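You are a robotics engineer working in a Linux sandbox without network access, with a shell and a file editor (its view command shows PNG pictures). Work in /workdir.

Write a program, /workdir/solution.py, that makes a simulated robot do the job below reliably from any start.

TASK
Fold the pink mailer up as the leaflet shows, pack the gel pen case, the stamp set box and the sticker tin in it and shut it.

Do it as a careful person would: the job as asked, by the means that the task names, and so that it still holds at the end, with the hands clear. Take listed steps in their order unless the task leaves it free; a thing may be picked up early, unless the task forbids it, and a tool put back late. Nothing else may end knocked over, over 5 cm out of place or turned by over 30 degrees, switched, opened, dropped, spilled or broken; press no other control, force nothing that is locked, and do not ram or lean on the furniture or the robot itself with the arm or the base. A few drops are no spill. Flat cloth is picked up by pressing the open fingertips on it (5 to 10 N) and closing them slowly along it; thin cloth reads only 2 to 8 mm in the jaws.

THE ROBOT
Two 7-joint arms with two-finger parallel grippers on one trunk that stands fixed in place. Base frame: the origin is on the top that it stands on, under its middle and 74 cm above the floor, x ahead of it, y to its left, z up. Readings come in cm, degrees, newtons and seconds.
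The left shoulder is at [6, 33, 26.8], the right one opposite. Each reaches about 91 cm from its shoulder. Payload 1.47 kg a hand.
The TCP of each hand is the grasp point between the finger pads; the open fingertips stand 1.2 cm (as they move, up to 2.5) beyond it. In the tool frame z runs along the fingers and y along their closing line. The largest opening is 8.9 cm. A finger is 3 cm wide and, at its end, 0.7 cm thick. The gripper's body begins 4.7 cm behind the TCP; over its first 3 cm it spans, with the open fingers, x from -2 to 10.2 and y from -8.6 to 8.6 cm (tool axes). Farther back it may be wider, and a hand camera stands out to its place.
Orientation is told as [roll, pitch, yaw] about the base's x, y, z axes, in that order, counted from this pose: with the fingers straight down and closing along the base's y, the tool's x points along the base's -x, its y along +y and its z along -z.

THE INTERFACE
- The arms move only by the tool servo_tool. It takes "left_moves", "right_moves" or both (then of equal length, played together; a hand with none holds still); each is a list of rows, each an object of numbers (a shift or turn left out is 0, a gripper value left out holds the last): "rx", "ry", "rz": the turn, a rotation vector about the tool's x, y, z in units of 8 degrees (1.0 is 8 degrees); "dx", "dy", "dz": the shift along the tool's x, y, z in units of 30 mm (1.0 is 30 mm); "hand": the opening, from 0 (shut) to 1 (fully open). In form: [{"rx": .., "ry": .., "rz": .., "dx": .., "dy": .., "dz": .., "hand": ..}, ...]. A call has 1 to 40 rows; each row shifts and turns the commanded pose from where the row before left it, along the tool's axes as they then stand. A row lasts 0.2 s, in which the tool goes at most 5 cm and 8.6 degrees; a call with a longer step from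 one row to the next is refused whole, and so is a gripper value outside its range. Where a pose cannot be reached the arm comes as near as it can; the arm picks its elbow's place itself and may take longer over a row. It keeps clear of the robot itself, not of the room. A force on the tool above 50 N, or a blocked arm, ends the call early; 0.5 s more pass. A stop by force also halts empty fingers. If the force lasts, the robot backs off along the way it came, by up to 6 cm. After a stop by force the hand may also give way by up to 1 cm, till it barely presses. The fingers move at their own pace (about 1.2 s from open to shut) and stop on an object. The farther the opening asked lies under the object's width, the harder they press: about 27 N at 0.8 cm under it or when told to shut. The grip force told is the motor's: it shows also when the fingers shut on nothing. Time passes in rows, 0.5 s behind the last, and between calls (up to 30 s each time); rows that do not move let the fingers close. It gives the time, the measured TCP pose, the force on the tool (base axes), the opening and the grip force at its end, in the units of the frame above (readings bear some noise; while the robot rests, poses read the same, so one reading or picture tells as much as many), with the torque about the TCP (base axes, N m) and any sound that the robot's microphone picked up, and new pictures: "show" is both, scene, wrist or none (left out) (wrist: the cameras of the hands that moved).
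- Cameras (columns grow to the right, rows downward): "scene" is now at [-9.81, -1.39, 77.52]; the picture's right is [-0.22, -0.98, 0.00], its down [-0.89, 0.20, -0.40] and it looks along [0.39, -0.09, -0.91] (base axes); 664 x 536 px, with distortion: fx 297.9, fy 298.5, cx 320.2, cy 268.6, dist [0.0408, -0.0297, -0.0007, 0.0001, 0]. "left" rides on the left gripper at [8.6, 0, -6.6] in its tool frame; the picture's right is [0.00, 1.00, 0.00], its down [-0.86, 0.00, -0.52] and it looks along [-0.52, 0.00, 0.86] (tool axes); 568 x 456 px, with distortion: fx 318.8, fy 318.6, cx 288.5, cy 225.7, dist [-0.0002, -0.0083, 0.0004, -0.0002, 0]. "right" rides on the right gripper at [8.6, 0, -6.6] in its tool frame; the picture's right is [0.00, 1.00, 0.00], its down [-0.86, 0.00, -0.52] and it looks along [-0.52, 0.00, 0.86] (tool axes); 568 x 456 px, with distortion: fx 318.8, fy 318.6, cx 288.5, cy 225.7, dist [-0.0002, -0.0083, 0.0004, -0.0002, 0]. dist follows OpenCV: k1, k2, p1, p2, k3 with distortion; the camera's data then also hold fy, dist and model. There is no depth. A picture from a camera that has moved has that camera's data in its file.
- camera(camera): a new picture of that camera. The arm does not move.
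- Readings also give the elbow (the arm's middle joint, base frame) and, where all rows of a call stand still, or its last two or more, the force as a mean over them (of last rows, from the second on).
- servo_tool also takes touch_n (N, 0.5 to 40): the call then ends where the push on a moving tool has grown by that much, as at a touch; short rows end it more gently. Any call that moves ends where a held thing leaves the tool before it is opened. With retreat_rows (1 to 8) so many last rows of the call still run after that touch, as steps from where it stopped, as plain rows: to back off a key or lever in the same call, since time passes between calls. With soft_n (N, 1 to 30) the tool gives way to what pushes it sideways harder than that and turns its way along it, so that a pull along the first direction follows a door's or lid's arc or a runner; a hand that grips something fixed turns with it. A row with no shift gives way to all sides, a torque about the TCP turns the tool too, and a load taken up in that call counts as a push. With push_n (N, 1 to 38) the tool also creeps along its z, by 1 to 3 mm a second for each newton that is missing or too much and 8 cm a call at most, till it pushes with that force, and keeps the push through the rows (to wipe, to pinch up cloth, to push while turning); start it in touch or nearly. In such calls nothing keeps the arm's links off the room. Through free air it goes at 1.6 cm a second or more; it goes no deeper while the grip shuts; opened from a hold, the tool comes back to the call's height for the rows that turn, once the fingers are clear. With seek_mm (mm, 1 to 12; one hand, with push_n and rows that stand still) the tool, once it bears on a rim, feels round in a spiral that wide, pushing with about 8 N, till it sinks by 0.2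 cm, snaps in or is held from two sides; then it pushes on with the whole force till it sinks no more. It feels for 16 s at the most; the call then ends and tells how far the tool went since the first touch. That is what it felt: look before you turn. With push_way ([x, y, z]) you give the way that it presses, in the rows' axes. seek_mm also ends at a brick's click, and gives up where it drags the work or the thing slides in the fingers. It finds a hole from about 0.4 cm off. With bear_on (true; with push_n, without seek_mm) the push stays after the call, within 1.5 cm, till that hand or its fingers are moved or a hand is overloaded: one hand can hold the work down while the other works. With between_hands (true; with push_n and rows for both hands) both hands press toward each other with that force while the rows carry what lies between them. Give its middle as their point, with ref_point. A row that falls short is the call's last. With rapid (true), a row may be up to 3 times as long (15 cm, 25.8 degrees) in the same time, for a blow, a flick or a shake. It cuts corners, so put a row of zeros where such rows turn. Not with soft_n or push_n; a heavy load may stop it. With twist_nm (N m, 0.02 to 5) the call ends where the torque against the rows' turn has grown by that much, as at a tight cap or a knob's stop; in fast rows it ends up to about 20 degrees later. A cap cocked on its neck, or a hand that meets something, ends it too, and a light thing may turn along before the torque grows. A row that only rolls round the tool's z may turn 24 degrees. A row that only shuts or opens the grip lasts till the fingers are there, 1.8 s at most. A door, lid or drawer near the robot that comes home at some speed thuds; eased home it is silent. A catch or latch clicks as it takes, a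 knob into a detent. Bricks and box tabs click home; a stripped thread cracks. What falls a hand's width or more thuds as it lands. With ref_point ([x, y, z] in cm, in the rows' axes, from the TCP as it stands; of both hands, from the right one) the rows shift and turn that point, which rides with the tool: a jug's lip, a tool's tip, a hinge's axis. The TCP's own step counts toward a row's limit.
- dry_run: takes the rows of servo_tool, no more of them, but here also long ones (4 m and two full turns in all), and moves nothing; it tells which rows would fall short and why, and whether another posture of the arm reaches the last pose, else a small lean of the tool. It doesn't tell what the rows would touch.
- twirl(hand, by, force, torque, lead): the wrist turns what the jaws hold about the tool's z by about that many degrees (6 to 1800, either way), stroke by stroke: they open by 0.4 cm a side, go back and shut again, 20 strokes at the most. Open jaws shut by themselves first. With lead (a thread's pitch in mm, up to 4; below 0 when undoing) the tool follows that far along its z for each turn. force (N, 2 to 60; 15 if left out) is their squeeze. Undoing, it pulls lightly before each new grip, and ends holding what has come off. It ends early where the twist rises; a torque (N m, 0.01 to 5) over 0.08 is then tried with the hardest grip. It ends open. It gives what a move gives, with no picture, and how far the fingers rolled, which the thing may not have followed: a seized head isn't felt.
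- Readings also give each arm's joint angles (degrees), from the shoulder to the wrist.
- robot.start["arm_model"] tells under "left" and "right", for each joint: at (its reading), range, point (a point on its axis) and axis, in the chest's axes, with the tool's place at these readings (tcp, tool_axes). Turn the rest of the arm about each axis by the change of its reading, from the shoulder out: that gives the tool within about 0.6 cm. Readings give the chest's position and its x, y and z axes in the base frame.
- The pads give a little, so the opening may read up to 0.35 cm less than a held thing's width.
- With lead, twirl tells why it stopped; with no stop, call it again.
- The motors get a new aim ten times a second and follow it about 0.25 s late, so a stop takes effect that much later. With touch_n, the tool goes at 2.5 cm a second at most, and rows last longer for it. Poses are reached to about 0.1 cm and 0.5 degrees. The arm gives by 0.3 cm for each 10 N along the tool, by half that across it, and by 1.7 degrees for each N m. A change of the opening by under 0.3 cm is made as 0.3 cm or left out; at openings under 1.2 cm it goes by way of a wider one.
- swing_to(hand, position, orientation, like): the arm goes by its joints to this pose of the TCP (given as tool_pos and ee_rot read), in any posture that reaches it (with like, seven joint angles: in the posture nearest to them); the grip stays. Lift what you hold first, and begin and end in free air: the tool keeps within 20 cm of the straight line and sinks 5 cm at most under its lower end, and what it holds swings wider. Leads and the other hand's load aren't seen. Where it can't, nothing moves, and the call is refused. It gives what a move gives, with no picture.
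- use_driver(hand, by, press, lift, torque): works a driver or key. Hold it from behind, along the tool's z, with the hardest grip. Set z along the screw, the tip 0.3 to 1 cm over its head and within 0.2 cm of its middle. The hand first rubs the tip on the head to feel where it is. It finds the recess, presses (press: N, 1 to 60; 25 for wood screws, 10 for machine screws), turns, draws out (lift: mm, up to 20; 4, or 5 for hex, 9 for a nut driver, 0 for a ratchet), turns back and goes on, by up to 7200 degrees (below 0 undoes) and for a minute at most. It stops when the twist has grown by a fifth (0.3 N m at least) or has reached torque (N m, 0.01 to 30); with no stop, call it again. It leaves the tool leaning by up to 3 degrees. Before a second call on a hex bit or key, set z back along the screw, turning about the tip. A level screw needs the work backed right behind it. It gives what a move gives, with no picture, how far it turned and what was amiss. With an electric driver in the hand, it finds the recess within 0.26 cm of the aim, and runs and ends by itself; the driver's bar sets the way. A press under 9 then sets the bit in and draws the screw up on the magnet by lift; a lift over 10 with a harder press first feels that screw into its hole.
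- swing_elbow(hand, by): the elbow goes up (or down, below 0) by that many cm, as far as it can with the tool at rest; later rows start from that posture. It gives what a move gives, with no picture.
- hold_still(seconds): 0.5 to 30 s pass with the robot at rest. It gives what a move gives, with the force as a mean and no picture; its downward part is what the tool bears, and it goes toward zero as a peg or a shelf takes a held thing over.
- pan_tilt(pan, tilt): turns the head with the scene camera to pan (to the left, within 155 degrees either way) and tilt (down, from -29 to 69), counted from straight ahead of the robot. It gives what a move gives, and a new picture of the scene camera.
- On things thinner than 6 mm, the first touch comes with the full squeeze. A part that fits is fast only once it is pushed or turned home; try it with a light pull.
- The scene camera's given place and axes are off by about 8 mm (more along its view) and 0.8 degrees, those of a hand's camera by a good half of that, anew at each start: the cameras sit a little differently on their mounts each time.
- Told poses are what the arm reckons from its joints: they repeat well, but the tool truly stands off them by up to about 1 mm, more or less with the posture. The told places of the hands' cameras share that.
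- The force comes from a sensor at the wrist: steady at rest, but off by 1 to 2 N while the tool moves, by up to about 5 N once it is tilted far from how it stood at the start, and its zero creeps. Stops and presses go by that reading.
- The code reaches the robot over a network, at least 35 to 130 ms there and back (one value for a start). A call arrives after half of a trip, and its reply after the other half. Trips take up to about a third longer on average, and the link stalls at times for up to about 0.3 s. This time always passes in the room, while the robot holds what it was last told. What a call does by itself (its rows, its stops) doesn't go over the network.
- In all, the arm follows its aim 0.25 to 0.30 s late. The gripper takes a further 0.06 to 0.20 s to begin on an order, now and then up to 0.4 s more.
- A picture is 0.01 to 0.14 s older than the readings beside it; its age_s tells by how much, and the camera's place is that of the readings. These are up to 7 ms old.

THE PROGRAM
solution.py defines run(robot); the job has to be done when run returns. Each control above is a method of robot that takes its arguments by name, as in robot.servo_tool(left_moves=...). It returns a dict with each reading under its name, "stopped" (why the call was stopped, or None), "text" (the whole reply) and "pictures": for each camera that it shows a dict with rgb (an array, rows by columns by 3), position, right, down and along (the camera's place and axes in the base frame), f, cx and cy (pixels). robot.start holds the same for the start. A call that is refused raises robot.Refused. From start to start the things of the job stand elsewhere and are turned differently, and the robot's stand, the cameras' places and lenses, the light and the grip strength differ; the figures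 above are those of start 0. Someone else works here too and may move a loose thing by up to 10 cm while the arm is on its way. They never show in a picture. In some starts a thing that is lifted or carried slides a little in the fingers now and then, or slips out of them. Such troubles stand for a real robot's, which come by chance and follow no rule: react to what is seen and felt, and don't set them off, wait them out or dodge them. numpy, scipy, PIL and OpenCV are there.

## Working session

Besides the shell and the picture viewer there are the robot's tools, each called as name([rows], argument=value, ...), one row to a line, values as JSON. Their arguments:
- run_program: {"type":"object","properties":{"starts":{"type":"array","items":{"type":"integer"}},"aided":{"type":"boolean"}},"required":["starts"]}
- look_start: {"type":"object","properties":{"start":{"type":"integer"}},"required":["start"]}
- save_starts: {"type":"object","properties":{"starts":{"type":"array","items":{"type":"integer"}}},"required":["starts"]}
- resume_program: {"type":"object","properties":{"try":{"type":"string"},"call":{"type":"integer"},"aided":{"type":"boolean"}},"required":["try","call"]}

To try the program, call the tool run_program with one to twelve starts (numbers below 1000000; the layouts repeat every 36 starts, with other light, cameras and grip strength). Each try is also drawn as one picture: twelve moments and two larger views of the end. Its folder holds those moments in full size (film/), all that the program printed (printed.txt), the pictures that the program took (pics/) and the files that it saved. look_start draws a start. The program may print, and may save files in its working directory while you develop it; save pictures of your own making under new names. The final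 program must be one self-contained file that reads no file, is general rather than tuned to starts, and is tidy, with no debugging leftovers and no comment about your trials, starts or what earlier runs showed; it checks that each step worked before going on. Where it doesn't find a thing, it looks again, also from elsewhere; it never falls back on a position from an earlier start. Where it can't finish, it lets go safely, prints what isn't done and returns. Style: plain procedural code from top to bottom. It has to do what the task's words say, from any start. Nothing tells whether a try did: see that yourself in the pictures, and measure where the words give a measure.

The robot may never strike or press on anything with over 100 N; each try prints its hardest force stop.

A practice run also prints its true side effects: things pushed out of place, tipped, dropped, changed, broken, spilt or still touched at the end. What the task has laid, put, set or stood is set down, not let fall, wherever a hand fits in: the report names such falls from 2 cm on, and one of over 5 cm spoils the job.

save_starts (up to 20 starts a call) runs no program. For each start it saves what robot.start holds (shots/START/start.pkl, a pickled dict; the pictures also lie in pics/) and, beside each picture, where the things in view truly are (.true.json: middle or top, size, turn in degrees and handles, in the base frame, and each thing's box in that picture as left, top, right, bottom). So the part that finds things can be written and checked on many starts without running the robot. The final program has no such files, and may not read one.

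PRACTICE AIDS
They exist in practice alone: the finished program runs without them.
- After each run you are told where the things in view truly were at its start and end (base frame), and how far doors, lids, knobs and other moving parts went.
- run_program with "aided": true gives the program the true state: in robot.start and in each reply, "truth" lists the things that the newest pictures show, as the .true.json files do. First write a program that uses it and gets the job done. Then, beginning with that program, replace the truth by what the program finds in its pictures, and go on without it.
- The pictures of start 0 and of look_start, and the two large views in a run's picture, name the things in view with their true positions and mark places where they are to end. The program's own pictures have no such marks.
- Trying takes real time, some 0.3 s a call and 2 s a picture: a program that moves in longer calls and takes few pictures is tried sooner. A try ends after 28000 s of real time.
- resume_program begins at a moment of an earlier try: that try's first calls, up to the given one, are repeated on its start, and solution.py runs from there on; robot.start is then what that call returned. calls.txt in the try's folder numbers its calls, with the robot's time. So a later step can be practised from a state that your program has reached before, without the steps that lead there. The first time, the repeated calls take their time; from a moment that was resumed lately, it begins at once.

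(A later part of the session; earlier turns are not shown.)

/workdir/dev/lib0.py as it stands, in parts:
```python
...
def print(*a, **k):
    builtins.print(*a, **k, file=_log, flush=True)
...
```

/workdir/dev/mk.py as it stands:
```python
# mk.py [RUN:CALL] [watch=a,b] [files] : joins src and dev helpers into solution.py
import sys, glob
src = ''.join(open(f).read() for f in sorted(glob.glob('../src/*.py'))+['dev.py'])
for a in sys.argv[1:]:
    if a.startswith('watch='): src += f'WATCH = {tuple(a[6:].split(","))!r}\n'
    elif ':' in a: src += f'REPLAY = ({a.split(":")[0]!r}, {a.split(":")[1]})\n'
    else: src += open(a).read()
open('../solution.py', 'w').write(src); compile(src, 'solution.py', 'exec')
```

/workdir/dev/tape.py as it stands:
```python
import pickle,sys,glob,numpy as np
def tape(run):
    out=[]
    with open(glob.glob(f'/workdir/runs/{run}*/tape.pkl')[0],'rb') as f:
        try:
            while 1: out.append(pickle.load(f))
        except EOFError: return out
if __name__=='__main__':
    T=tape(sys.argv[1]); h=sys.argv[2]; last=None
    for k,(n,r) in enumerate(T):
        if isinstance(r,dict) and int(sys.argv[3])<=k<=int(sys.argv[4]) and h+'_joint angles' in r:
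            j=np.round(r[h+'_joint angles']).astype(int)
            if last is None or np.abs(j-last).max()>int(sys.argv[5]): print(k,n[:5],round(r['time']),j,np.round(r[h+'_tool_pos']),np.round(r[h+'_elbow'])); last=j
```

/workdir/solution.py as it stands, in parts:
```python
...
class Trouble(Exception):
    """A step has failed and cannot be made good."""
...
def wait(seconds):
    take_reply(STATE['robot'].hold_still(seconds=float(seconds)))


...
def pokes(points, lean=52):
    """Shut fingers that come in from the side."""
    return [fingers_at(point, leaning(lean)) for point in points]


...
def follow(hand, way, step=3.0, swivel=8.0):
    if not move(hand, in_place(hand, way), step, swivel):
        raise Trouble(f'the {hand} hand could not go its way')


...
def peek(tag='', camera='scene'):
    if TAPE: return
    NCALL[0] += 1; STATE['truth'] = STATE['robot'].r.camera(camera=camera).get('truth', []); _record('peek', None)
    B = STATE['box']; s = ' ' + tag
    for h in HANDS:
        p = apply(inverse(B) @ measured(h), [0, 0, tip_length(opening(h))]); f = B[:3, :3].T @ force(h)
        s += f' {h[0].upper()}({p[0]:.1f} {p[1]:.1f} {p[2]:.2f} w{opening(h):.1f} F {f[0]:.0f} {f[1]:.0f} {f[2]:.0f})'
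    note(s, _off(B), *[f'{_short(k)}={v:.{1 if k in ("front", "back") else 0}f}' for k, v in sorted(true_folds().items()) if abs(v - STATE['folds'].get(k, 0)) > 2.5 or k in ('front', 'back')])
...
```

```bash
cd /workdir; cut -c1-160 runs/056*/log.txt; grep -n "c3[0-9]\]" runs/055_start5/log.txt | cut -c1-100;  python3 dev/tape.py 055_start5 left 20 40 3;  python3 dev/tape.py 055_start5 right 20 40 3
```

```text
--- live 208 379.6 379.7
[380s c208] look l ok 0.92 moved(-0.1 -0.0 -0) lid=-13 lw=97 | true (-0.1 -0.0 z0.2 y1 t0) ri=100 rt=80
[399s c210]   L(6.1 17.5 23.14 w8.9 F 0 0 0) R(5.7 -1.9 2.97 w0.3 F 2 0 0) (-0.1 -0.0 z0.2 y1 t0) back=89.3 front=89.9 li=93 lt=87 ri=100 rt=80
[400s c212]   L(4.7 16.6 20.21 w8.9 F 0 0 0) R(5.7 -1.9 2.97 w0.3 F 2 0 0) (-0.1 -0.0 z0.2 y1 t0) back=89.3 front=89.9 li=93 lt=87 ri=100 rt=80
[402s c214]   L(3.2 15.9 17.26 w8.9 F -0 1 0) R(5.7 -1.9 2.97 w0.3 F 1 -0 1) (-0.1 -0.0 z0.2 y1 t0) back=89.3 front=89.9 li=93 lt=87 ri=100 rt=80
[403s c216]   L(1.7 15.1 14.44 w8.9 F 0 0 0) R(5.7 -1.9 2.97 w0.3 F 1 -0 1) (-0.0 -0.0 z0.2 y1 t0) back=89.3 front=89.9 li=93 lt=87 ri=100 rt=80
[404s c218]   L(0.2 14.4 11.53 w8.9 F 0 0 0) R(5.7 -1.9 2.97 w0.3 F 1 -0 1) (-0.0 -0.0 z0.2 y1 t0) front=89.9 li=93 lt=87 ri=100 rt=80
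[406s c221]   L(0.2 10.4 8.53 w8.9 F -0 0 0) R(5.7 -1.9 2.97 w0.3 F 1 -0 1) (-0.0 -0.0 z0.2 y1 t0) front=89.9 li=93 lt=87 ri=100 rt=80
[407s c223]   L(0.2 10.4 7.19 w8.9 F 0 0 0) R(5.7 -1.9 2.97 w0.3 F 1 -1 1) (-0.0 -0.0 z0.2 y1 t0) front=89.9 li=93 lt=87 ri=100 rt=80
[408s c225]   L(0.2 10.4 6.67 w8.9 F -0 0 3) R(5.7 -1.9 2.97 w0.3 F 2 -0 0) (-0.0 -0.0 z0.2 y1 t0) front=89.9 li=93 lt=87 ri=100 rt=80
[409s c227]   L(0.3 10.4 6.63 w9.0 F -3 2 14) R(5.7 -1.9 2.97 w0.3 F 1 -0 0) (-0.0 -0.0 z0.2 y1 t0) front=89.9 li=93 lt=87 ri=100 rt=80
[410s c229]   L(0.3 10.3 6.60 w9.0 F -5 4 19) R(5.8 -1.9 2.97 w0.3 F 2 0 0) (-0.0 -0.0 z0.2 y1 t0) front=89.9 li=93 lt=87 ri=100 rt=80
[411s c231]   L(0.3 10.3 6.61 w9.0 F -5 5 23) R(5.8 -1.9 2.96 w0.3 F 2 0 0) (-0.0 -0.0 z0.2 y1 t0) front=89.9 li=93 lt=87 ri=100 rt=80
[414s c234]   L(0.4 10.3 6.60 w9.0 F -6 5 25) R(5.8 -2.0 10.90 w2.4 F 1 0 0) (-0.0 -0.0 z0.2 y1 t0) back=89.4 front=89.9 li=93 lt=87 ri=100 rt=80
[416s c236]   L(0.4 10.3 6.61 w9.0 F -5 5 24) R(5.7 -1.9 11.03 w0.0 F 2 -0 0) (-0.0 -0.0 z0.2 y1 t0) back=89.4 front=89.9 li=93 lt=87 ri=100 rt=80
[417s c238]   L(0.4 10.3 6.60 w9.0 F -5 5 24) R(6.4 -5.6 13.69 w0.0 F 2 0 0) (-0.0 -0.0 z0.2 y1 t0) back=89.4 front=89.9 li=93 lt=87 rt=80
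[419s c240]   L(0.4 10.3 6.60 w9.0 F -5 5 23) R(6.6 -9.4 16.48 w0.0 F 2 0 0) (-0.0 -0.0 z0.2 y1 t0) back=89.4 front=89.9 li=93 lt=87 rt=80
[420s c242]   L(0.4 10.3 6.60 w9.0 F -5 5 23) R(6.5 -13.2 19.21 w0.0 F 2 0 0) (-0.0 -0.0 z0.2 y1 t0) back=89.4 front=89.9 li=93 lt=87 rt=80
[421s c244]   L(0.4 10.3 6.60 w9.0 F -5 4 23) R(6.1 -16.9 21.93 w0.0 F 2 -0 1) (-0.0 -0.0 z0.2 y1 t0) back=89.4 front=89.9 li=93 lt=87
[421s c245] look r ok 0.89 moved(0.1 -0.1 0) lid=-12 | true (-0.1 0.1 z0.2 y0 t0) lid=-13 rt=80 ri=100
[421s c245] == fold_wing right
[424s c247]   L(0.3 10.5 6.59 w9.0 F -4 4 23) R(0.1 -18.9 13.84 w0.0 F 3 -0 1) (-0.1 0.1 z0.2 y0 t0) back=89.4 front=89.9 li=93 lt=87 ri=100 rt=80
[425s c249]   L(0.3 10.5 6.59 w9.0 F -4 4 23) R(-9.6 -18.9 11.81 w0.0 F 3 -0 1) (-0.1 0.1 z0.2 y0 t0) back=89.4 front=89.9 li=93 lt=87 rt=80
[426s c251]   L(0.3 10.5 6.59 w9.0 F -4 4 23) R(-9.5 -13.0 11.77 w0.0 F 3 -1 1) (-0.1 0.1 z0.2 y0 t0) back=89.4 front=89.9 li=93 lt=87 rt=80
[427s c253]   L(0.4 10.5 6.59 w9.0 F -4 3 22) R(-5.6 -13.0 12.59 w0.0 F 1 -1 0) (-0.0 0.0 z0.2 y0 t0) back=91.1 front=89.9 li=93 lt=87 lid=4 rt=80 rw=13
[428s c255]   L(0.5 10.5 6.46 w9.0 F -0 2 18) R(-2.9 -11.2 13.22 w0.0 F 0 -2 1) (0.6 -0.1 z0.2 y4 t0) front=89.9 li=93 lt=87 lid=19 ri=100 rt=80 rw=14
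[430s c256] stopped: stopped in row 2 (left hand): the held thing left the tool; the commanded pose is now the measured one
[430s c258]   L(0.7 10.6 6.20 w9.0 F 4 1 16) R(-1.5 -8.6 13.56 w0.0 F 3 -1 1) (2.6 -0.7 z0.2 y16 t0) front=89.9 li=93 lt=87 lid=8 rt=80 rw=5
[430s c259]   L(0.7 10.6 6.20 w9.0 F 4 1 16) R(-1.5 -8.6 13.56 w0.0 F 3 -1 1) (2.6 -0.7 z0.2 y16 t0) front=89.9 li=93 lt=87 lid=8 rt=80 rw=5
[431s c261]   L(0.6 10.6 6.20 w9.0 F 3 1 15) R(-2.1 -6.3 13.43 w0.0 F 3 -1 1) (2.7 -0.7 z0.2 y16 t0) back=91.1 li=93 lt=87 lid=8 rt=80 rw=5
[432s c263]   L(0.6 10.6 6.20 w9.0 F 3 1 15) R(-3.4 -4.7 13.12 w0.0 F 3 -1 1) (2.7 -0.7 z0.2 y16 t0) back=91.1 li=93 lt=87 lid=3 rt=80 rw=5
[433s c265]   L(0.6 10.6 6.20 w9.0 F 3 1 15) R(-5.0 -3.8 12.75 w0.0 F 3 -1 1) (2.7 -0.7 z0.2 y16 t0) back=91.1 front=89.9 li=93 lt=87 lid=3 rt=80 rw=5
[440s c268]   L(0.6 10.6 6.12 w8.9 F 3 1 14) R(-1.4 -4.5 13.61 w0.0 F 2 -1 1) (3.3 -0.8 z0.2 y20 t0) back=91.1 front=89.9 li=93 lt=87 lid=11 rt=80 rw=5
[441s c270]   L(0.5 10.7 6.01 w8.9 F 2 1 13) R(1.0 -7.0 14.07 w0.0 F 2 -0 1) (4.3 -1.0 z0.2 y25 t0) back=91.1 front=89.9 li=93 lt=87 lid=11 rt=80 rw=5
[442s c272]   L(0.5 10.7 6.00 w8.9 F 2 2 13) R(1.5 -17.0 14.22 w0.0 F 3 -0 1) (4.3 -1.0 z0.2 y26 t0) back=91.1 front=89.9 li=93 lt=87 lid=3 rt=80 rw=5
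[443s c274]   L(0.5 10.7 5.99 w8.9 F 2 1 13) R(1.5 -17.0 14.21 w0.0 F 3 -0 1) (4.3 -1.0 z0.2 y26 t0) back=91.0 front=89.9 li=93 lt=87 lid=3 rt=80 rw=5
[444s c276]   L(0.5 10.7 5.99 w8.9 F 2 1 13) R(5.9 -17.0 21.99 w0.0 F 2 0 0) (4.3 -1.0 z0.2 y26 t0) back=91.0 front=89.9 li=93 lt=87 lid=3 ri=100 rt=80 rw=5
[444s c277] look r ok 0.59 moved(4.4 -1.0 26) lid=6 rw=97 | true (-0.1 0.1 z0.2 y1 t0) rw=5 lid=3 rt=80
[444s c277] TROUBLE end
9:[64s c35] stopped: stopped in row 6 (left hand): the force on the tool passed its limit at 50 N (t
20 servo 47 [  4 -15  58 132  27  34  67] [ 28. -13.  24.] [ 1. 29. 56.]
21 servo 49 [ 45  31  28 111 -72  16 159] [ 25. -28.  11.] [18. 18. 49.]
23 servo 51 [  33   48   43  106 -100   26  174] [ 25. -28.   3.] [24. 17. 43.]
25 servo 53 [  29   52   48  106 -104   31  175] [ 25. -28.   2.] [26. 17. 42.]
40 servo 73 [ 21  44  60 109 -87  35 161] [ 25. -29.  12.] [25. 21. 46.]
20 servo 47 [  0 -17   1 148  -1  51  68] [ 40. -33.  14.] [  3. -33.  56.]
30 servo 58 [ -1   3   2 155  -3  24  71] [ 39. -33.   2.] [ 13. -33.  56.]
36 servo 65 [ -2 -10   0 161  -2  32  68] [ 36. -34.   5.] [  6. -33.  57.]
37 servo 68 [ -5  -1  -3 149   7  52  56] [ 34. -35.   5.] [ 11. -34.  56.]
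38 servo 71 [ -3   6  -2 141   8  54  58] [ 38. -34.   5.] [ 14. -34.  55.]
```

```bash
cd /workdir/dev; python3 - <<'E'
from tape import *
T=tape('055_start5')
for k in list(range(28,40))+list(range(60,68)):
    n,r=T[k]
    if isinstance(r,dict) and 'time' in r: print(k,r['time'],r['left_tool_pos'],r['left_wrist_force'],np.round(r['left_joint angles']).astype(int)[4:],'R',r['right_tool_pos'],r['right_ee_rot'],r['right_wrist_force'],r['right_gripper_width'])
E
cat > x1.py <<'E'
def bend_lid_back(hand):
    for x in (0, -3, -4.6, -5.2, -5.8, -6.4, -7, -7.7, -8.4):
        follow(hand, pokes([(x + 0.6, 13 - max(0, -x - 6.5) * 0.6, 12.5)])); wait(0.5); peek()
    follow(hand, pokes([(-3, 13, 12.5)])); peek()
    follow(hand, pokes([(-3, 19, 12.5), (-12, 19, 12.5), (-12, 13, 12.5)])); peek()
    for x in (-9, -8.3, -7.6, -7, -6.3, -5.6, -5):
        follow(hand, pokes([(x - 0.6, 13, 12.5)])); wait(0.5); peek()
    follow(hand, pokes([(-10, 13, 12.5)])); peek()
    raise Trouble('end')
E
python3 mk.py 055_start37:77 x1.py; sed -i 's/F {f\[0\]:.0f}/F {f[0]:.1f}/' ../solution.py
```

```text
28 56.0 [24.54, -28.5, 2.43] [-2.3, 9.6, 26.1] [-107   33  174] R [39.75, -33.21, 14.51] [3.0, 0.0, 112.8] [0.0, -0.3, -0.2] 8.88
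30 58.0 [24.55, -28.51, 2.43] [-2.2, 9.0, 25.7] [-107   33  174] R [38.96, -32.66, 1.76] [3.1, 0.0, 112.8] [-0.1, -0.1, -0.2] 8.88
31 58.9 [24.55, -28.51, 2.43] [-2.2, 8.8, 25.6] [-107   33  174] R [38.91, -32.7, 1.65] [3.0, 0.0, 112.8] [-0.1, -0.1, -0.3] 8.88
32 59.8 [24.55, -28.52, 2.43] [-2.1, 8.5, 25.4] [-107   33  174] R [39.0, -32.68, 1.49] [2.9, 0.0, 112.8] [-0.3, 0.2, 0.4] 8.88
33 60.9 [24.55, -28.53, 2.43] [-2.1, 8.6, 25.5] [-107   33  174] R [39.01, -32.68, 1.47] [2.9, 0.0, 112.8] [-0.7, -0.2, 1.7] 8.88
34 61.7 [24.55, -28.53, 2.43] [-2.0, 8.4, 25.5] [-107   33  174] R [39.04, -32.64, 1.44] [2.7, 0.0, 112.8] [-0.4, 0.3, 3.0] 8.92
35 63.6 [24.47, -28.59, 2.52] [-1.4, 0.9, 2.6] [-107   33  174] R [38.3, -33.1, 1.43] [2.3, 0.2, 112.5] [0.0, 0.0, 0.0] 8.88
36 65.0 [24.33, -28.68, 2.54] [-2.6, -0.5, 3.0] [-107   33  175] R [36.05, -33.96, 5.42] [2.7, 0.0, 112.6] [0.0, -0.1, -0.4] 8.88
37 68.3 [24.36, -28.66, 2.54] [-2.3, 0.0, 3.3] [-107   33  175] R [33.89, -35.18, 5.39] [15.6, -14.5, 109.0] [0.2, -0.1, -0.1] 8.88
38 70.7 [24.36, -28.66, 2.54] [-2.3, -0.3, 3.1] [-107   33  175] R [37.98, -33.83, 5.17] [15.7, -14.4, 109.0] [-0.3, -0.1, -0.1] 0.0
39 71.8 [24.36, -28.66, 2.54] [-2.4, -0.2, 3.2] [-107   33  175] R [37.95, -33.85, 5.17] [15.7, -14.4, 109.0] [-0.2, -0.2, -0.1] 0.0
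60 108.9 [24.33, -28.97, 2.39] [-2.3, 8.5, 23.9] [-104   30  174] R [39.55, -33.94, 14.44] [3.1, -0.1, 111.7] [0.0, 0.0, -0.3] 8.88
62 110.9 [24.32, -28.99, 2.42] [-2.2, 8.2, 23.7] [-104   30  174] R [38.71, -33.56, 1.69] [3.2, -0.1, 111.7] [0.0, 0.0, -0.2] 8.88
63 111.8 [24.32, -28.99, 2.42] [-2.1, 8.0, 23.6] [-104   30  174] R [38.72, -33.54, 1.61] [3.2, -0.1, 111.7] [-0.1, 0.0, -0.2] 8.88
64 112.6 [24.32, -29.0, 2.42] [-2.2, 7.8, 23.4] [-105   30  174] R [38.78, -33.52, 1.49] [3.0, -0.1, 111.8] [-0.6, 0.1, 1.5] 8.88
65 113.5 [24.32, -29.0, 2.42] [-2.2, 7.8, 23.5] [-105   30  174] R [38.78, -33.52, 1.48] [3.0, 0.0, 111.8] [-0.4, 0.3, 2.1] 8.92
66 114.3 [24.32, -29.01, 2.42] [-2.2, 7.8, 23.5] [-105   30  174] R [38.88, -33.52, 1.42] [2.7, 0.0, 111.9] [0.0, 2.1, 4.1] 8.92
67 116.2 [24.23, -29.11, 2.4] [-3.0, 4.9, 22.0] [-105   30  174] R [37.96, -34.09, 1.47] [2.5, 0.2, 111.4] [8.4, 0.6, -0.2] 8.92
```

resume_program(try="055_start37", call=77, aided=true)

```text
start 37: the program ran to its end; ended at 205 s after 54 calls; force stops 0; side effects: order box right front ear is still touched; order box right back ear is still touched; picture: runs/057_start37/film.png
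truly, at the start (base frame, cm): pink mailer middle [34.3, -18.9, 0.2], turned 84.0 degrees; gel pen case middle [21.3, 22.8, 1.4], turned 74.0 degrees; pink mailer inside top [33.9, -18.8, 0.3], turned 84.0 degrees; stamp set box middle [29.5, 20.4, 1.5], turned 74.0 degrees; sticker tin middle [37.6, 18.1, 1.4], turned 74.0 degrees; order board middle [29.5, 20.4, 0.3], turned 74.0 degrees; pink mailer right inner wall middle [36.6, 1.2, 0.2], turned to 0.0 degrees (shut 90.0, open 0.0); pink mailer right outer wall middle [35.8, -6.0, 0.2], turned to -0.0 degrees (shut 90.0, open 0.0); pink mailer right front ear middle [44.5, -8.2, 0.2], turned to -0.0 degrees (shut 90.0, open 0.0); pink mailer right wall top middle [36.2, -2.4, 0.2], turned to 0.0 degrees (shut 90.0, open 0.0); pink mailer front wall middle [43.3, -19.9, 0.2], turned to 0.0 degrees (shut 90.0, open 0.0); pink mailer right back ear middle [26.7, -6.2, 0.2], turned to 0.0 degrees (shut 90.0, open 0.0); pink mailer back wall middle [25.2, -17.9, 0.2], turned to -0.0 degrees (shut 90.0, open 0.0); pink mailer right lid wing middle [17.6, -6.0, 0.2], turned to 0.0 degrees (shut 90.0, open 0.0); pink mailer left front ear middle [41.9, -31.6, 0.2], turned to -0.0 degrees (shut 90.0, open 0.0); pink mailer left outer wall middle [32.8, -31.8, 0.2], turned to -0.0 degrees (shut 90.0, open 0.0)
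truly, at the end (base frame, cm): pink mailer middle [40.5, -19.5, 0.2], turned 90.0 degrees; gel pen case middle [21.3, 22.8, 1.4], turned 74.0 degrees; pink mailer inside top [40.1, -19.5, 0.3], turned 90.0 degrees; stamp set box middle [29.5, 20.4, 1.5], turned 74.0 degrees; sticker tin middle [37.6, 18.1, 1.4], turned 74.0 degrees; pink mailer right front ear middle [43.9, -10.3, 3.6], turned to 90.4 degrees (shut 90.0, open 0.0); pink mailer right back ear middle [36.9, -10.3, 3.6], turned to 90.0 degrees (shut 90.0, open 0.0); pink mailer right outer wall middle [40.4, -6.6, 0.2], turned to 0.2 degrees (shut 90.0, open 0.0); pink mailer left lid wing middle [33.7, -30.5, 12.4], turned to 1.3 degrees (shut 90.0, open 0.0); pink mailer right wall top middle [40.4, -2.9, 0.2], turned to -0.0 degrees (shut 90.0, open 0.0); pink mailer front wall middle [46.6, -19.5, 3.5], turned to 85.0 degrees (shut 90.0, open 0.0); pink mailer back wall middle [34.4, -19.6, 3.5], turned to 83.8 degrees (shut 90.0, open 0.0); pink mailer right lid wing middle [33.5, -8.6, 12.4], turned to 1.4 degrees (shut 90.0, open 0.0); pink mailer right inner wall middle [40.4, 0.7, 0.2], turned to -0.0 degrees (shut 90.0, open 0.0); pink mailer left back ear middle [34.5, -31.4, 3.4], turned to 0.3 degrees (shut 90.0, open 0.0); pink mailer lid middle [33.5, -19.6, 12.4], turned to 1.1 degrees (shut 90.0, open 0.0)
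truly, parts that move: pink mailer right inner wall turns from 90 (shut) to 0 (open) degrees: 0 at the start, 0 to 0 on the way, -0 at the end; pink mailer right outer wall turns from 90 (shut) to 0 (open) degrees: -0 at the start, -0.3 to 0.9 on the way, 0.2 at the end; pink mailer right front ear turns from 90 (shut) to 0 (open) degrees: -0 at the start, -0 to 163.5 on the way, 90.4 at the end; pink mailer right wall top turns from 90 (shut) to 0 (open) degrees: 0 at the start, 0 to 0 on the way, -0 at the end; pink mailer front wall turns from 90 (shut) to 0 (open) degrees: 0 at the start, -41.6 to 89.8 on the way, 85 at the end; pink mailer right back ear turns from 90 (shut) to 0 (open) degrees: 0 at the start, 0 to 161.8 on the way, 90 at the end; pink mailer back wall turns from 90 (shut) to 0 (open) degrees: -0 at the start, -0 to 136.9 on the way, 83.8 at the end; pink mailer right lid wing turns from 90 (shut) to 0 (open) degrees: 0 at the start, 0 to 1.5 on the way, 1.4 at the end
Not done: end
```

```bash
cd /workdir; cut -c1-160 runs/057*/log.txt | sed 's/L([^)]*)//'
```

```text
--- live 77 154.0 154.1
[154s c77] look r ok 0.92 moved(0.2 -0.3 0) back=88 | true (-0.1 0.1 z0.2 y1 t0) back=84
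[172s c80]    R(0.6 -12.9 12.51 w0.0 F 2.9 -1 1) (-0.1 0.1 z0.2 y-0 t0) back=84.1 front=85.5
[174s c83]    R(-2.4 -13.0 12.48 w0.0 F 2.9 -0 1) (-0.1 0.1 z0.2 y-0 t0) back=84.1 front=85.5
[176s c86]    R(-4.0 -12.9 12.44 w0.0 F 2.8 -0 1) (-0.1 0.1 z0.2 y-0 t0) back=84.1 front=85.5
[178s c89]    R(-4.6 -12.9 12.44 w0.0 F 2.9 -0 1) (-0.1 0.1 z0.2 y-0 t0) back=84.1 front=85.4
[180s c92]    R(-5.2 -13.0 12.46 w0.0 F 2.9 -1 1) (-0.1 0.1 z0.2 y-0 t0) back=84.1 front=85.4
[181s c95]    R(-5.8 -13.0 12.48 w0.0 F 3.2 -1 1) (-0.2 0.0 z0.2 y-0 t0) back=84.1 front=85.4 rw=-3
[183s c98]    R(-6.4 -12.7 12.43 w0.0 F 3.5 -1 1) (-0.3 0.0 z0.2 y-1 t0) back=84.0 front=85.3 rw=-4
[185s c101]    R(-7.1 -12.2 12.46 w0.0 F 4.1 -1 1) (-0.5 0.0 z0.2 y-2 t0) back=83.9 front=85.3 lid=-3 rw=-7
[187s c104]    R(-7.8 -11.9 12.47 w0.0 F 4.3 -2 1) (-0.7 0.0 z0.2 y-3 t0) back=83.8 front=85.2 lid=-4 rw=-9
[188s c106]    R(-3.0 -12.9 12.46 w0.0 F 3.0 -1 1) (-0.2 0.0 z0.2 y-0 t0) back=83.6 front=85.0
[190s c108]    R(-12.0 -12.9 12.48 w0.0 F 2.8 -1 1) (-0.1 0.1 z0.2 y-0 t0) back=83.6 front=85.0
[192s c111]    R(-9.6 -13.0 12.43 w0.0 F 2.7 -1 1) (-0.1 0.1 z0.2 y-0 t0) back=83.6 front=84.9
[194s c114]    R(-8.9 -12.9 12.51 w0.0 F 2.7 -0 1) (-0.1 0.1 z0.2 y1 t0) back=83.6 front=84.9
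[196s c117]    R(-8.2 -12.9 12.53 w0.0 F 2.4 -1 1) (0.0 0.1 z0.2 y1 t0) back=83.6 front=84.9 rw=4
[198s c120]    R(-7.6 -13.0 12.51 w0.0 F 1.9 -1 1) (0.1 0.1 z0.2 y2 t0) back=83.6 front=84.9 lid=3 rw=6
[200s c123]    R(-6.9 -13.0 12.52 w0.0 F 1.7 -1 1) (0.2 0.1 z0.2 y2 t0) back=83.6 front=84.9 lid=5 rw=9
[202s c126]    R(-6.3 -13.0 12.53 w0.0 F 1.3 -1 1) (0.3 0.1 z0.2 y3 t0) back=83.7 front=85.0 lid=6 rw=12
[204s c129]    R(-5.7 -13.0 12.52 w0.0 F 1.2 -1 1) (0.4 0.1 z0.2 y4 t0) back=83.8 front=85.0 lid=8 rw=14
[205s c131]    R(-10.0 -13.0 12.49 w0.0 F 3.1 -0 1) (0.0 0.1 z0.2 y1 t0) back=83.8 front=85.0
[205s c131] TROUBLE end
```

```bash
cd /workdir; ls; wc -l src/* dev/*.py; cat src/a_core.py
```

```text
dev
old
pics
runs
shots
solution.py
src
start0
v
   236 src/a_core.py
   167 src/b_arm.py
    49 src/c_blank.py
   252 src/d_sight.py
   124 src/e_ways.py
   170 src/f_plan.py
   532 src/g_steps.py
    99 dev/dev.py
    55 dev/dev0.py
    21 dev/e1.py
    34 dev/e10.py
    61 dev/e11.py
    19 dev/e12.py
    25 dev/e13.py
    15 dev/e2.py
    22 dev/e3.py
    15 dev/e4.py
    15 dev/e5.py
    23 dev/e6.py
    70 dev/e7.py
    41 dev/e8.py
    51 dev/e9.py
    50 dev/f1.py
   101 dev/f10.py
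   118 dev/f11.py
    16 dev/f2.py
    32 dev/f3.py
    21 dev/f4.py
    37 dev/f5.py
    42 dev/f6.py
    40 dev/f7.py
    62 dev/f8.py
    76 dev/f9.py
     7 dev/g1.py
    58 dev/geo.py
    18 dev/h1.py
    24 dev/ik1.py
    13 dev/lay.py
   184 dev/lib0.py
    20 dev/maps.py
     8 dev/mk.py
    61 dev/mock.py
    11 dev/mont.py
    25 dev/off.py
    13 dev/ortho.py
    19 dev/p0.py
    16 dev/p1.py
    14 dev/p2.py
    28 dev/p3.py
    25 dev/q0.py
    14 dev/sh.py
    10 dev/t.py
    11 dev/t2.py
    13 dev/tape.py
     9 dev/x1.py
  3292 total
import re

import numpy as np
import cv2
from scipy import ndimage
from scipy.spatial.transform import Rotation

# Lengths are in cm, angles in degrees, forces in newtons. A pose is a 4 x 4 matrix.
HANDS = ('left', 'right')
SIDE = {'left': 1, 'right': -1}
OTHER = {'left': 'right', 'right': 'left'}
X, Y, Z = np.eye(3)
FULL = 8.88
TOOL_DOWN = np.diag([-1.0, 1.0, -1.0])
STATE = {'clicks': 0, 'mount': {hand: np.zeros(6) for hand in HANDS}, 'folds': {}, 'items': {}}


class Trouble(Exception):
    """A step has failed and cannot be made good."""


# ---------------------------------------------------------------- geometry

def sin(a):
    return np.sin(np.radians(a))


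def cos(a):
    return np.cos(np.radians(a))


def unit(v):
    return np.asarray(v, float) / np.linalg.norm(v)


def turn(axis, angle):
    return Rotation.from_rotvec(np.radians(angle) * np.asarray(axis, float)).as_matrix()


def pose(position, axes=np.eye(3)):
    T = np.eye(4)
    T[:3, :3] = axes
    T[:3, 3] = position
    return T


def shift(x=0.0, y=0.0, z=0.0):
    return pose([x, y, z])


def about(point, axis, angle):
    """The turn about an axis through a point."""
    R = turn(axis, angle)
    return pose(np.asarray(point, float) - R @ point, R)


def flat_pose(x, y, yaw, z=0.0):
    return pose([x, y, z], turn(Z, yaw))


def yaw_of(T):
    return np.degrees(np.arctan2(T[1, 0], T[0, 0]))


def apply(T, points):
    return np.asarray(points, float) @ T[:3, :3].T + T[:3, 3]


def carried(frames, points):
    """Points as they lie in each of many frames."""
    return np.einsum('nij,kj->nki', frames[:, :3, :3], np.asarray(points, float)) + frames[:, None, :3, 3]


def inverse(T):
    return pose(-T[:3, :3].T @ T[:3, 3], T[:3, :3].T)


def tool_axes(wrist_side, camera_side):
    """Tool axes with the wrist and the camera towards the given sides of the fingertips."""
    z = -unit(wrist_side)
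    x = unit(camera_side - z * np.dot(camera_side, z))
    return np.column_stack([x, np.cross(z, x), z])


def tip_length(width):
    """How far the fingertips stand beyond the TCP at this opening."""
    return np.sqrt(5.5 ** 2 - (width / 2 - 0.9) ** 2) - 3.0


def fingers_at(point, axes, width=0.0, spot=(0.0, 0.0)):
    """The waypoint (pose, opening) that puts a spot (tool x, y) of the fingertips' plane on a point."""
    return pose(np.asarray(point, float) - axes @ [spot[0], spot[1], tip_length(width)], axes), width


def placed(T, waypoints):
    return [(T @ P, width) for P, width in waypoints]


# ---------------------------------------------------------------- moving

def measured(hand):
    reply = STATE['reply']
    axes = Rotation.from_euler('xyz', reply[hand + '_ee_rot'], degrees=True).as_matrix() @ TOOL_DOWN
    return pose(reply[hand + '_tool_pos'], axes)


def force(hand):
    return np.array(STATE['reply'][hand + '_wrist_force'], float)


def opening(hand):
    return STATE['reply'][hand + '_gripper_width']


def joints(hand):
    return np.array(STATE['reply'][hand + '_joint angles'], float)


def aim(hand):
    """The waypoint that the hand was last told."""
    return STATE['aim'][hand]


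def take_measured_aim(hand):
    STATE['aim'][hand] = measured(hand), STATE['aim'][hand][1]


def split_into_rows(ways, step, swivel):
    """Waypoints for every row, per hand, from the hands' aims along their ways."""
    last = {hand: aim(hand) for hand in ways}
    rows = {hand: [] for hand in ways}
    for targets in zip(*ways.values()):
        legs = {}
        for hand, (T, width) in zip(ways, targets):
            start = last[hand][0]
            legs[hand] = T[:3, 3] - start[:3, 3], Rotation.from_matrix(start[:3, :3].T @ T[:3, :3]).as_rotvec(), width
        count = int(max(max(1, np.ceil(np.linalg.norm(d) / step - 1e-6), np.ceil(np.degrees(np.linalg.norm(r)) / swivel - 1e-6))
                        for d, r, _ in legs.values()))
        for hand, (d, r, width) in legs.items():
            start, start_width = last[hand]
            for k in np.arange(1, count + 1) / count:
                axes = start[:3, :3] @ Rotation.from_rotvec(k * r).as_matrix()
                rows[hand].append((pose(start[:3, 3] + k * d, axes), start_width + k * (width - start_width)))
            last[hand] = rows[hand][-1]
    return rows


def row_between(a, b):
    step = inverse(a[0]) @ b[0]
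    values = np.r_[step[:3, 3] / 3.0, Rotation.from_matrix(step[:3, :3]).as_rotvec(degrees=True) / 8.0]
    row = dict(zip(('dx', 'dy', 'dz', 'rx', 'ry', 'rz'), map(float, values)))
    if abs(a[1] - b[1]) > 1e-6:
        row['hand'] = float(np.clip(b[1] / FULL, 0, 1))
    return row


def take_reply(reply):
    STATE['reply'] = reply
    STATE['clicks'] += sum(line.count('click') for line in reply['text'].splitlines() if line.startswith('heard'))
    return reply


def move_hands(ways, step=3.0, swivel=8.0, carrying=False, resumes=3, **options):
    """Takes one or both hands along their waypoints. Tells whether they got to the end."""
    rows = split_into_rows(ways, step, swivel)
    count = len(next(iter(rows.values())))
    for first in range(0, count, 40):
        moves = {}
        for hand in rows:
            part = [aim(hand)] + rows[hand][first:first + 40]
            moves[hand + '_moves'] = [row_between(a, b) for a, b in zip(part, part[1:])]
            STATE['aim'][hand] = part[-1]
        reply = take_reply(STATE['robot'].servo_tool(**moves, **options))
        if reply['stopped']:
            note('stopped:', reply['stopped'])
            # A stop drops the aims of both hands. One for card that parts from the fingers does no harm.
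            row = re.search(r'row (\d+)', reply['stopped'])
            at = min(first + (int(row.group(1)) if row else 40), count) - 1
            rest = {hand: rows.get(hand, [aim(hand)] * count)[at:] for hand in HANDS}
            for hand in HANDS:
                STATE['aim'][hand] = measured(hand), rest[hand][0][1]
            if carrying or not resumes or 'left the tool' not in reply['stopped']:
                return False
            return move_hands(rest, step, swivel, resumes=resumes - 1, **options)
        short = [hand for hand in rows if pose_gap(measured(hand), aim(hand)[0]) > 2.5]
        for hand in short:
            note('short:', hand, round(pose_gap(measured(hand), aim(hand)[0]), 1), joints(hand), [l for l in reply['text'].splitlines() if not l.startswith(('left_', 'right_', 'chest', 'head', 'time', 'truth'))])
            take_measured_aim(hand)
        if short:
            return False
    return True


def pose_gap(A, B):
    """The distance between two poses, a degree counting as 0.2 cm."""
    step = inverse(A) @ B
    return np.linalg.norm(step[:3, 3]) + 0.2 * np.degrees(Rotation.from_matrix(step[:3, :3]).magnitude())


def move(hand, way, step=3.0, swivel=8.0, **options):
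    return move_hands({hand: way}, step, swivel, **options)


def nudge(hand, offset, step=3.0, **options):
    T, width = aim(hand)
    return move(hand, [(pose(offset) @ T, width)], step, **options)


def grip(hand, width):
    """Opens or shuts the fingers and gives the opening that they reach."""
    STATE['aim'][hand] = aim(hand)[0], width
    if take_reply(STATE['robot'].servo_tool(**{hand + '_moves': [{'hand': float(width / FULL)}, {'dx': 0.0}]}))['stopped']:
        note('grip stopped', STATE['reply']['stopped'])
        aims = {h: [aim(h)] * 4 for h in HANDS}
        for h in HANDS:
            take_measured_aim(h)
        move_hands(aims)
    return opening(hand)


def wait(seconds):
    take_reply(STATE['robot'].hold_still(seconds=float(seconds)))


def press_down(hand, push):
    """Lowers a hand that hovers just over something until it bears on it with this force."""
    zero = force(hand)[2]
    nudge(hand, -0.7 * Z, 0.35)
    for _ in range(6):
        missing = push - (force(hand)[2] - zero)
        if missing < 0.15 * push:
            return True
        nudge(hand, -np.clip(missing / 30, 0.1, 0.6) * Z, 0.3)
    return False
```

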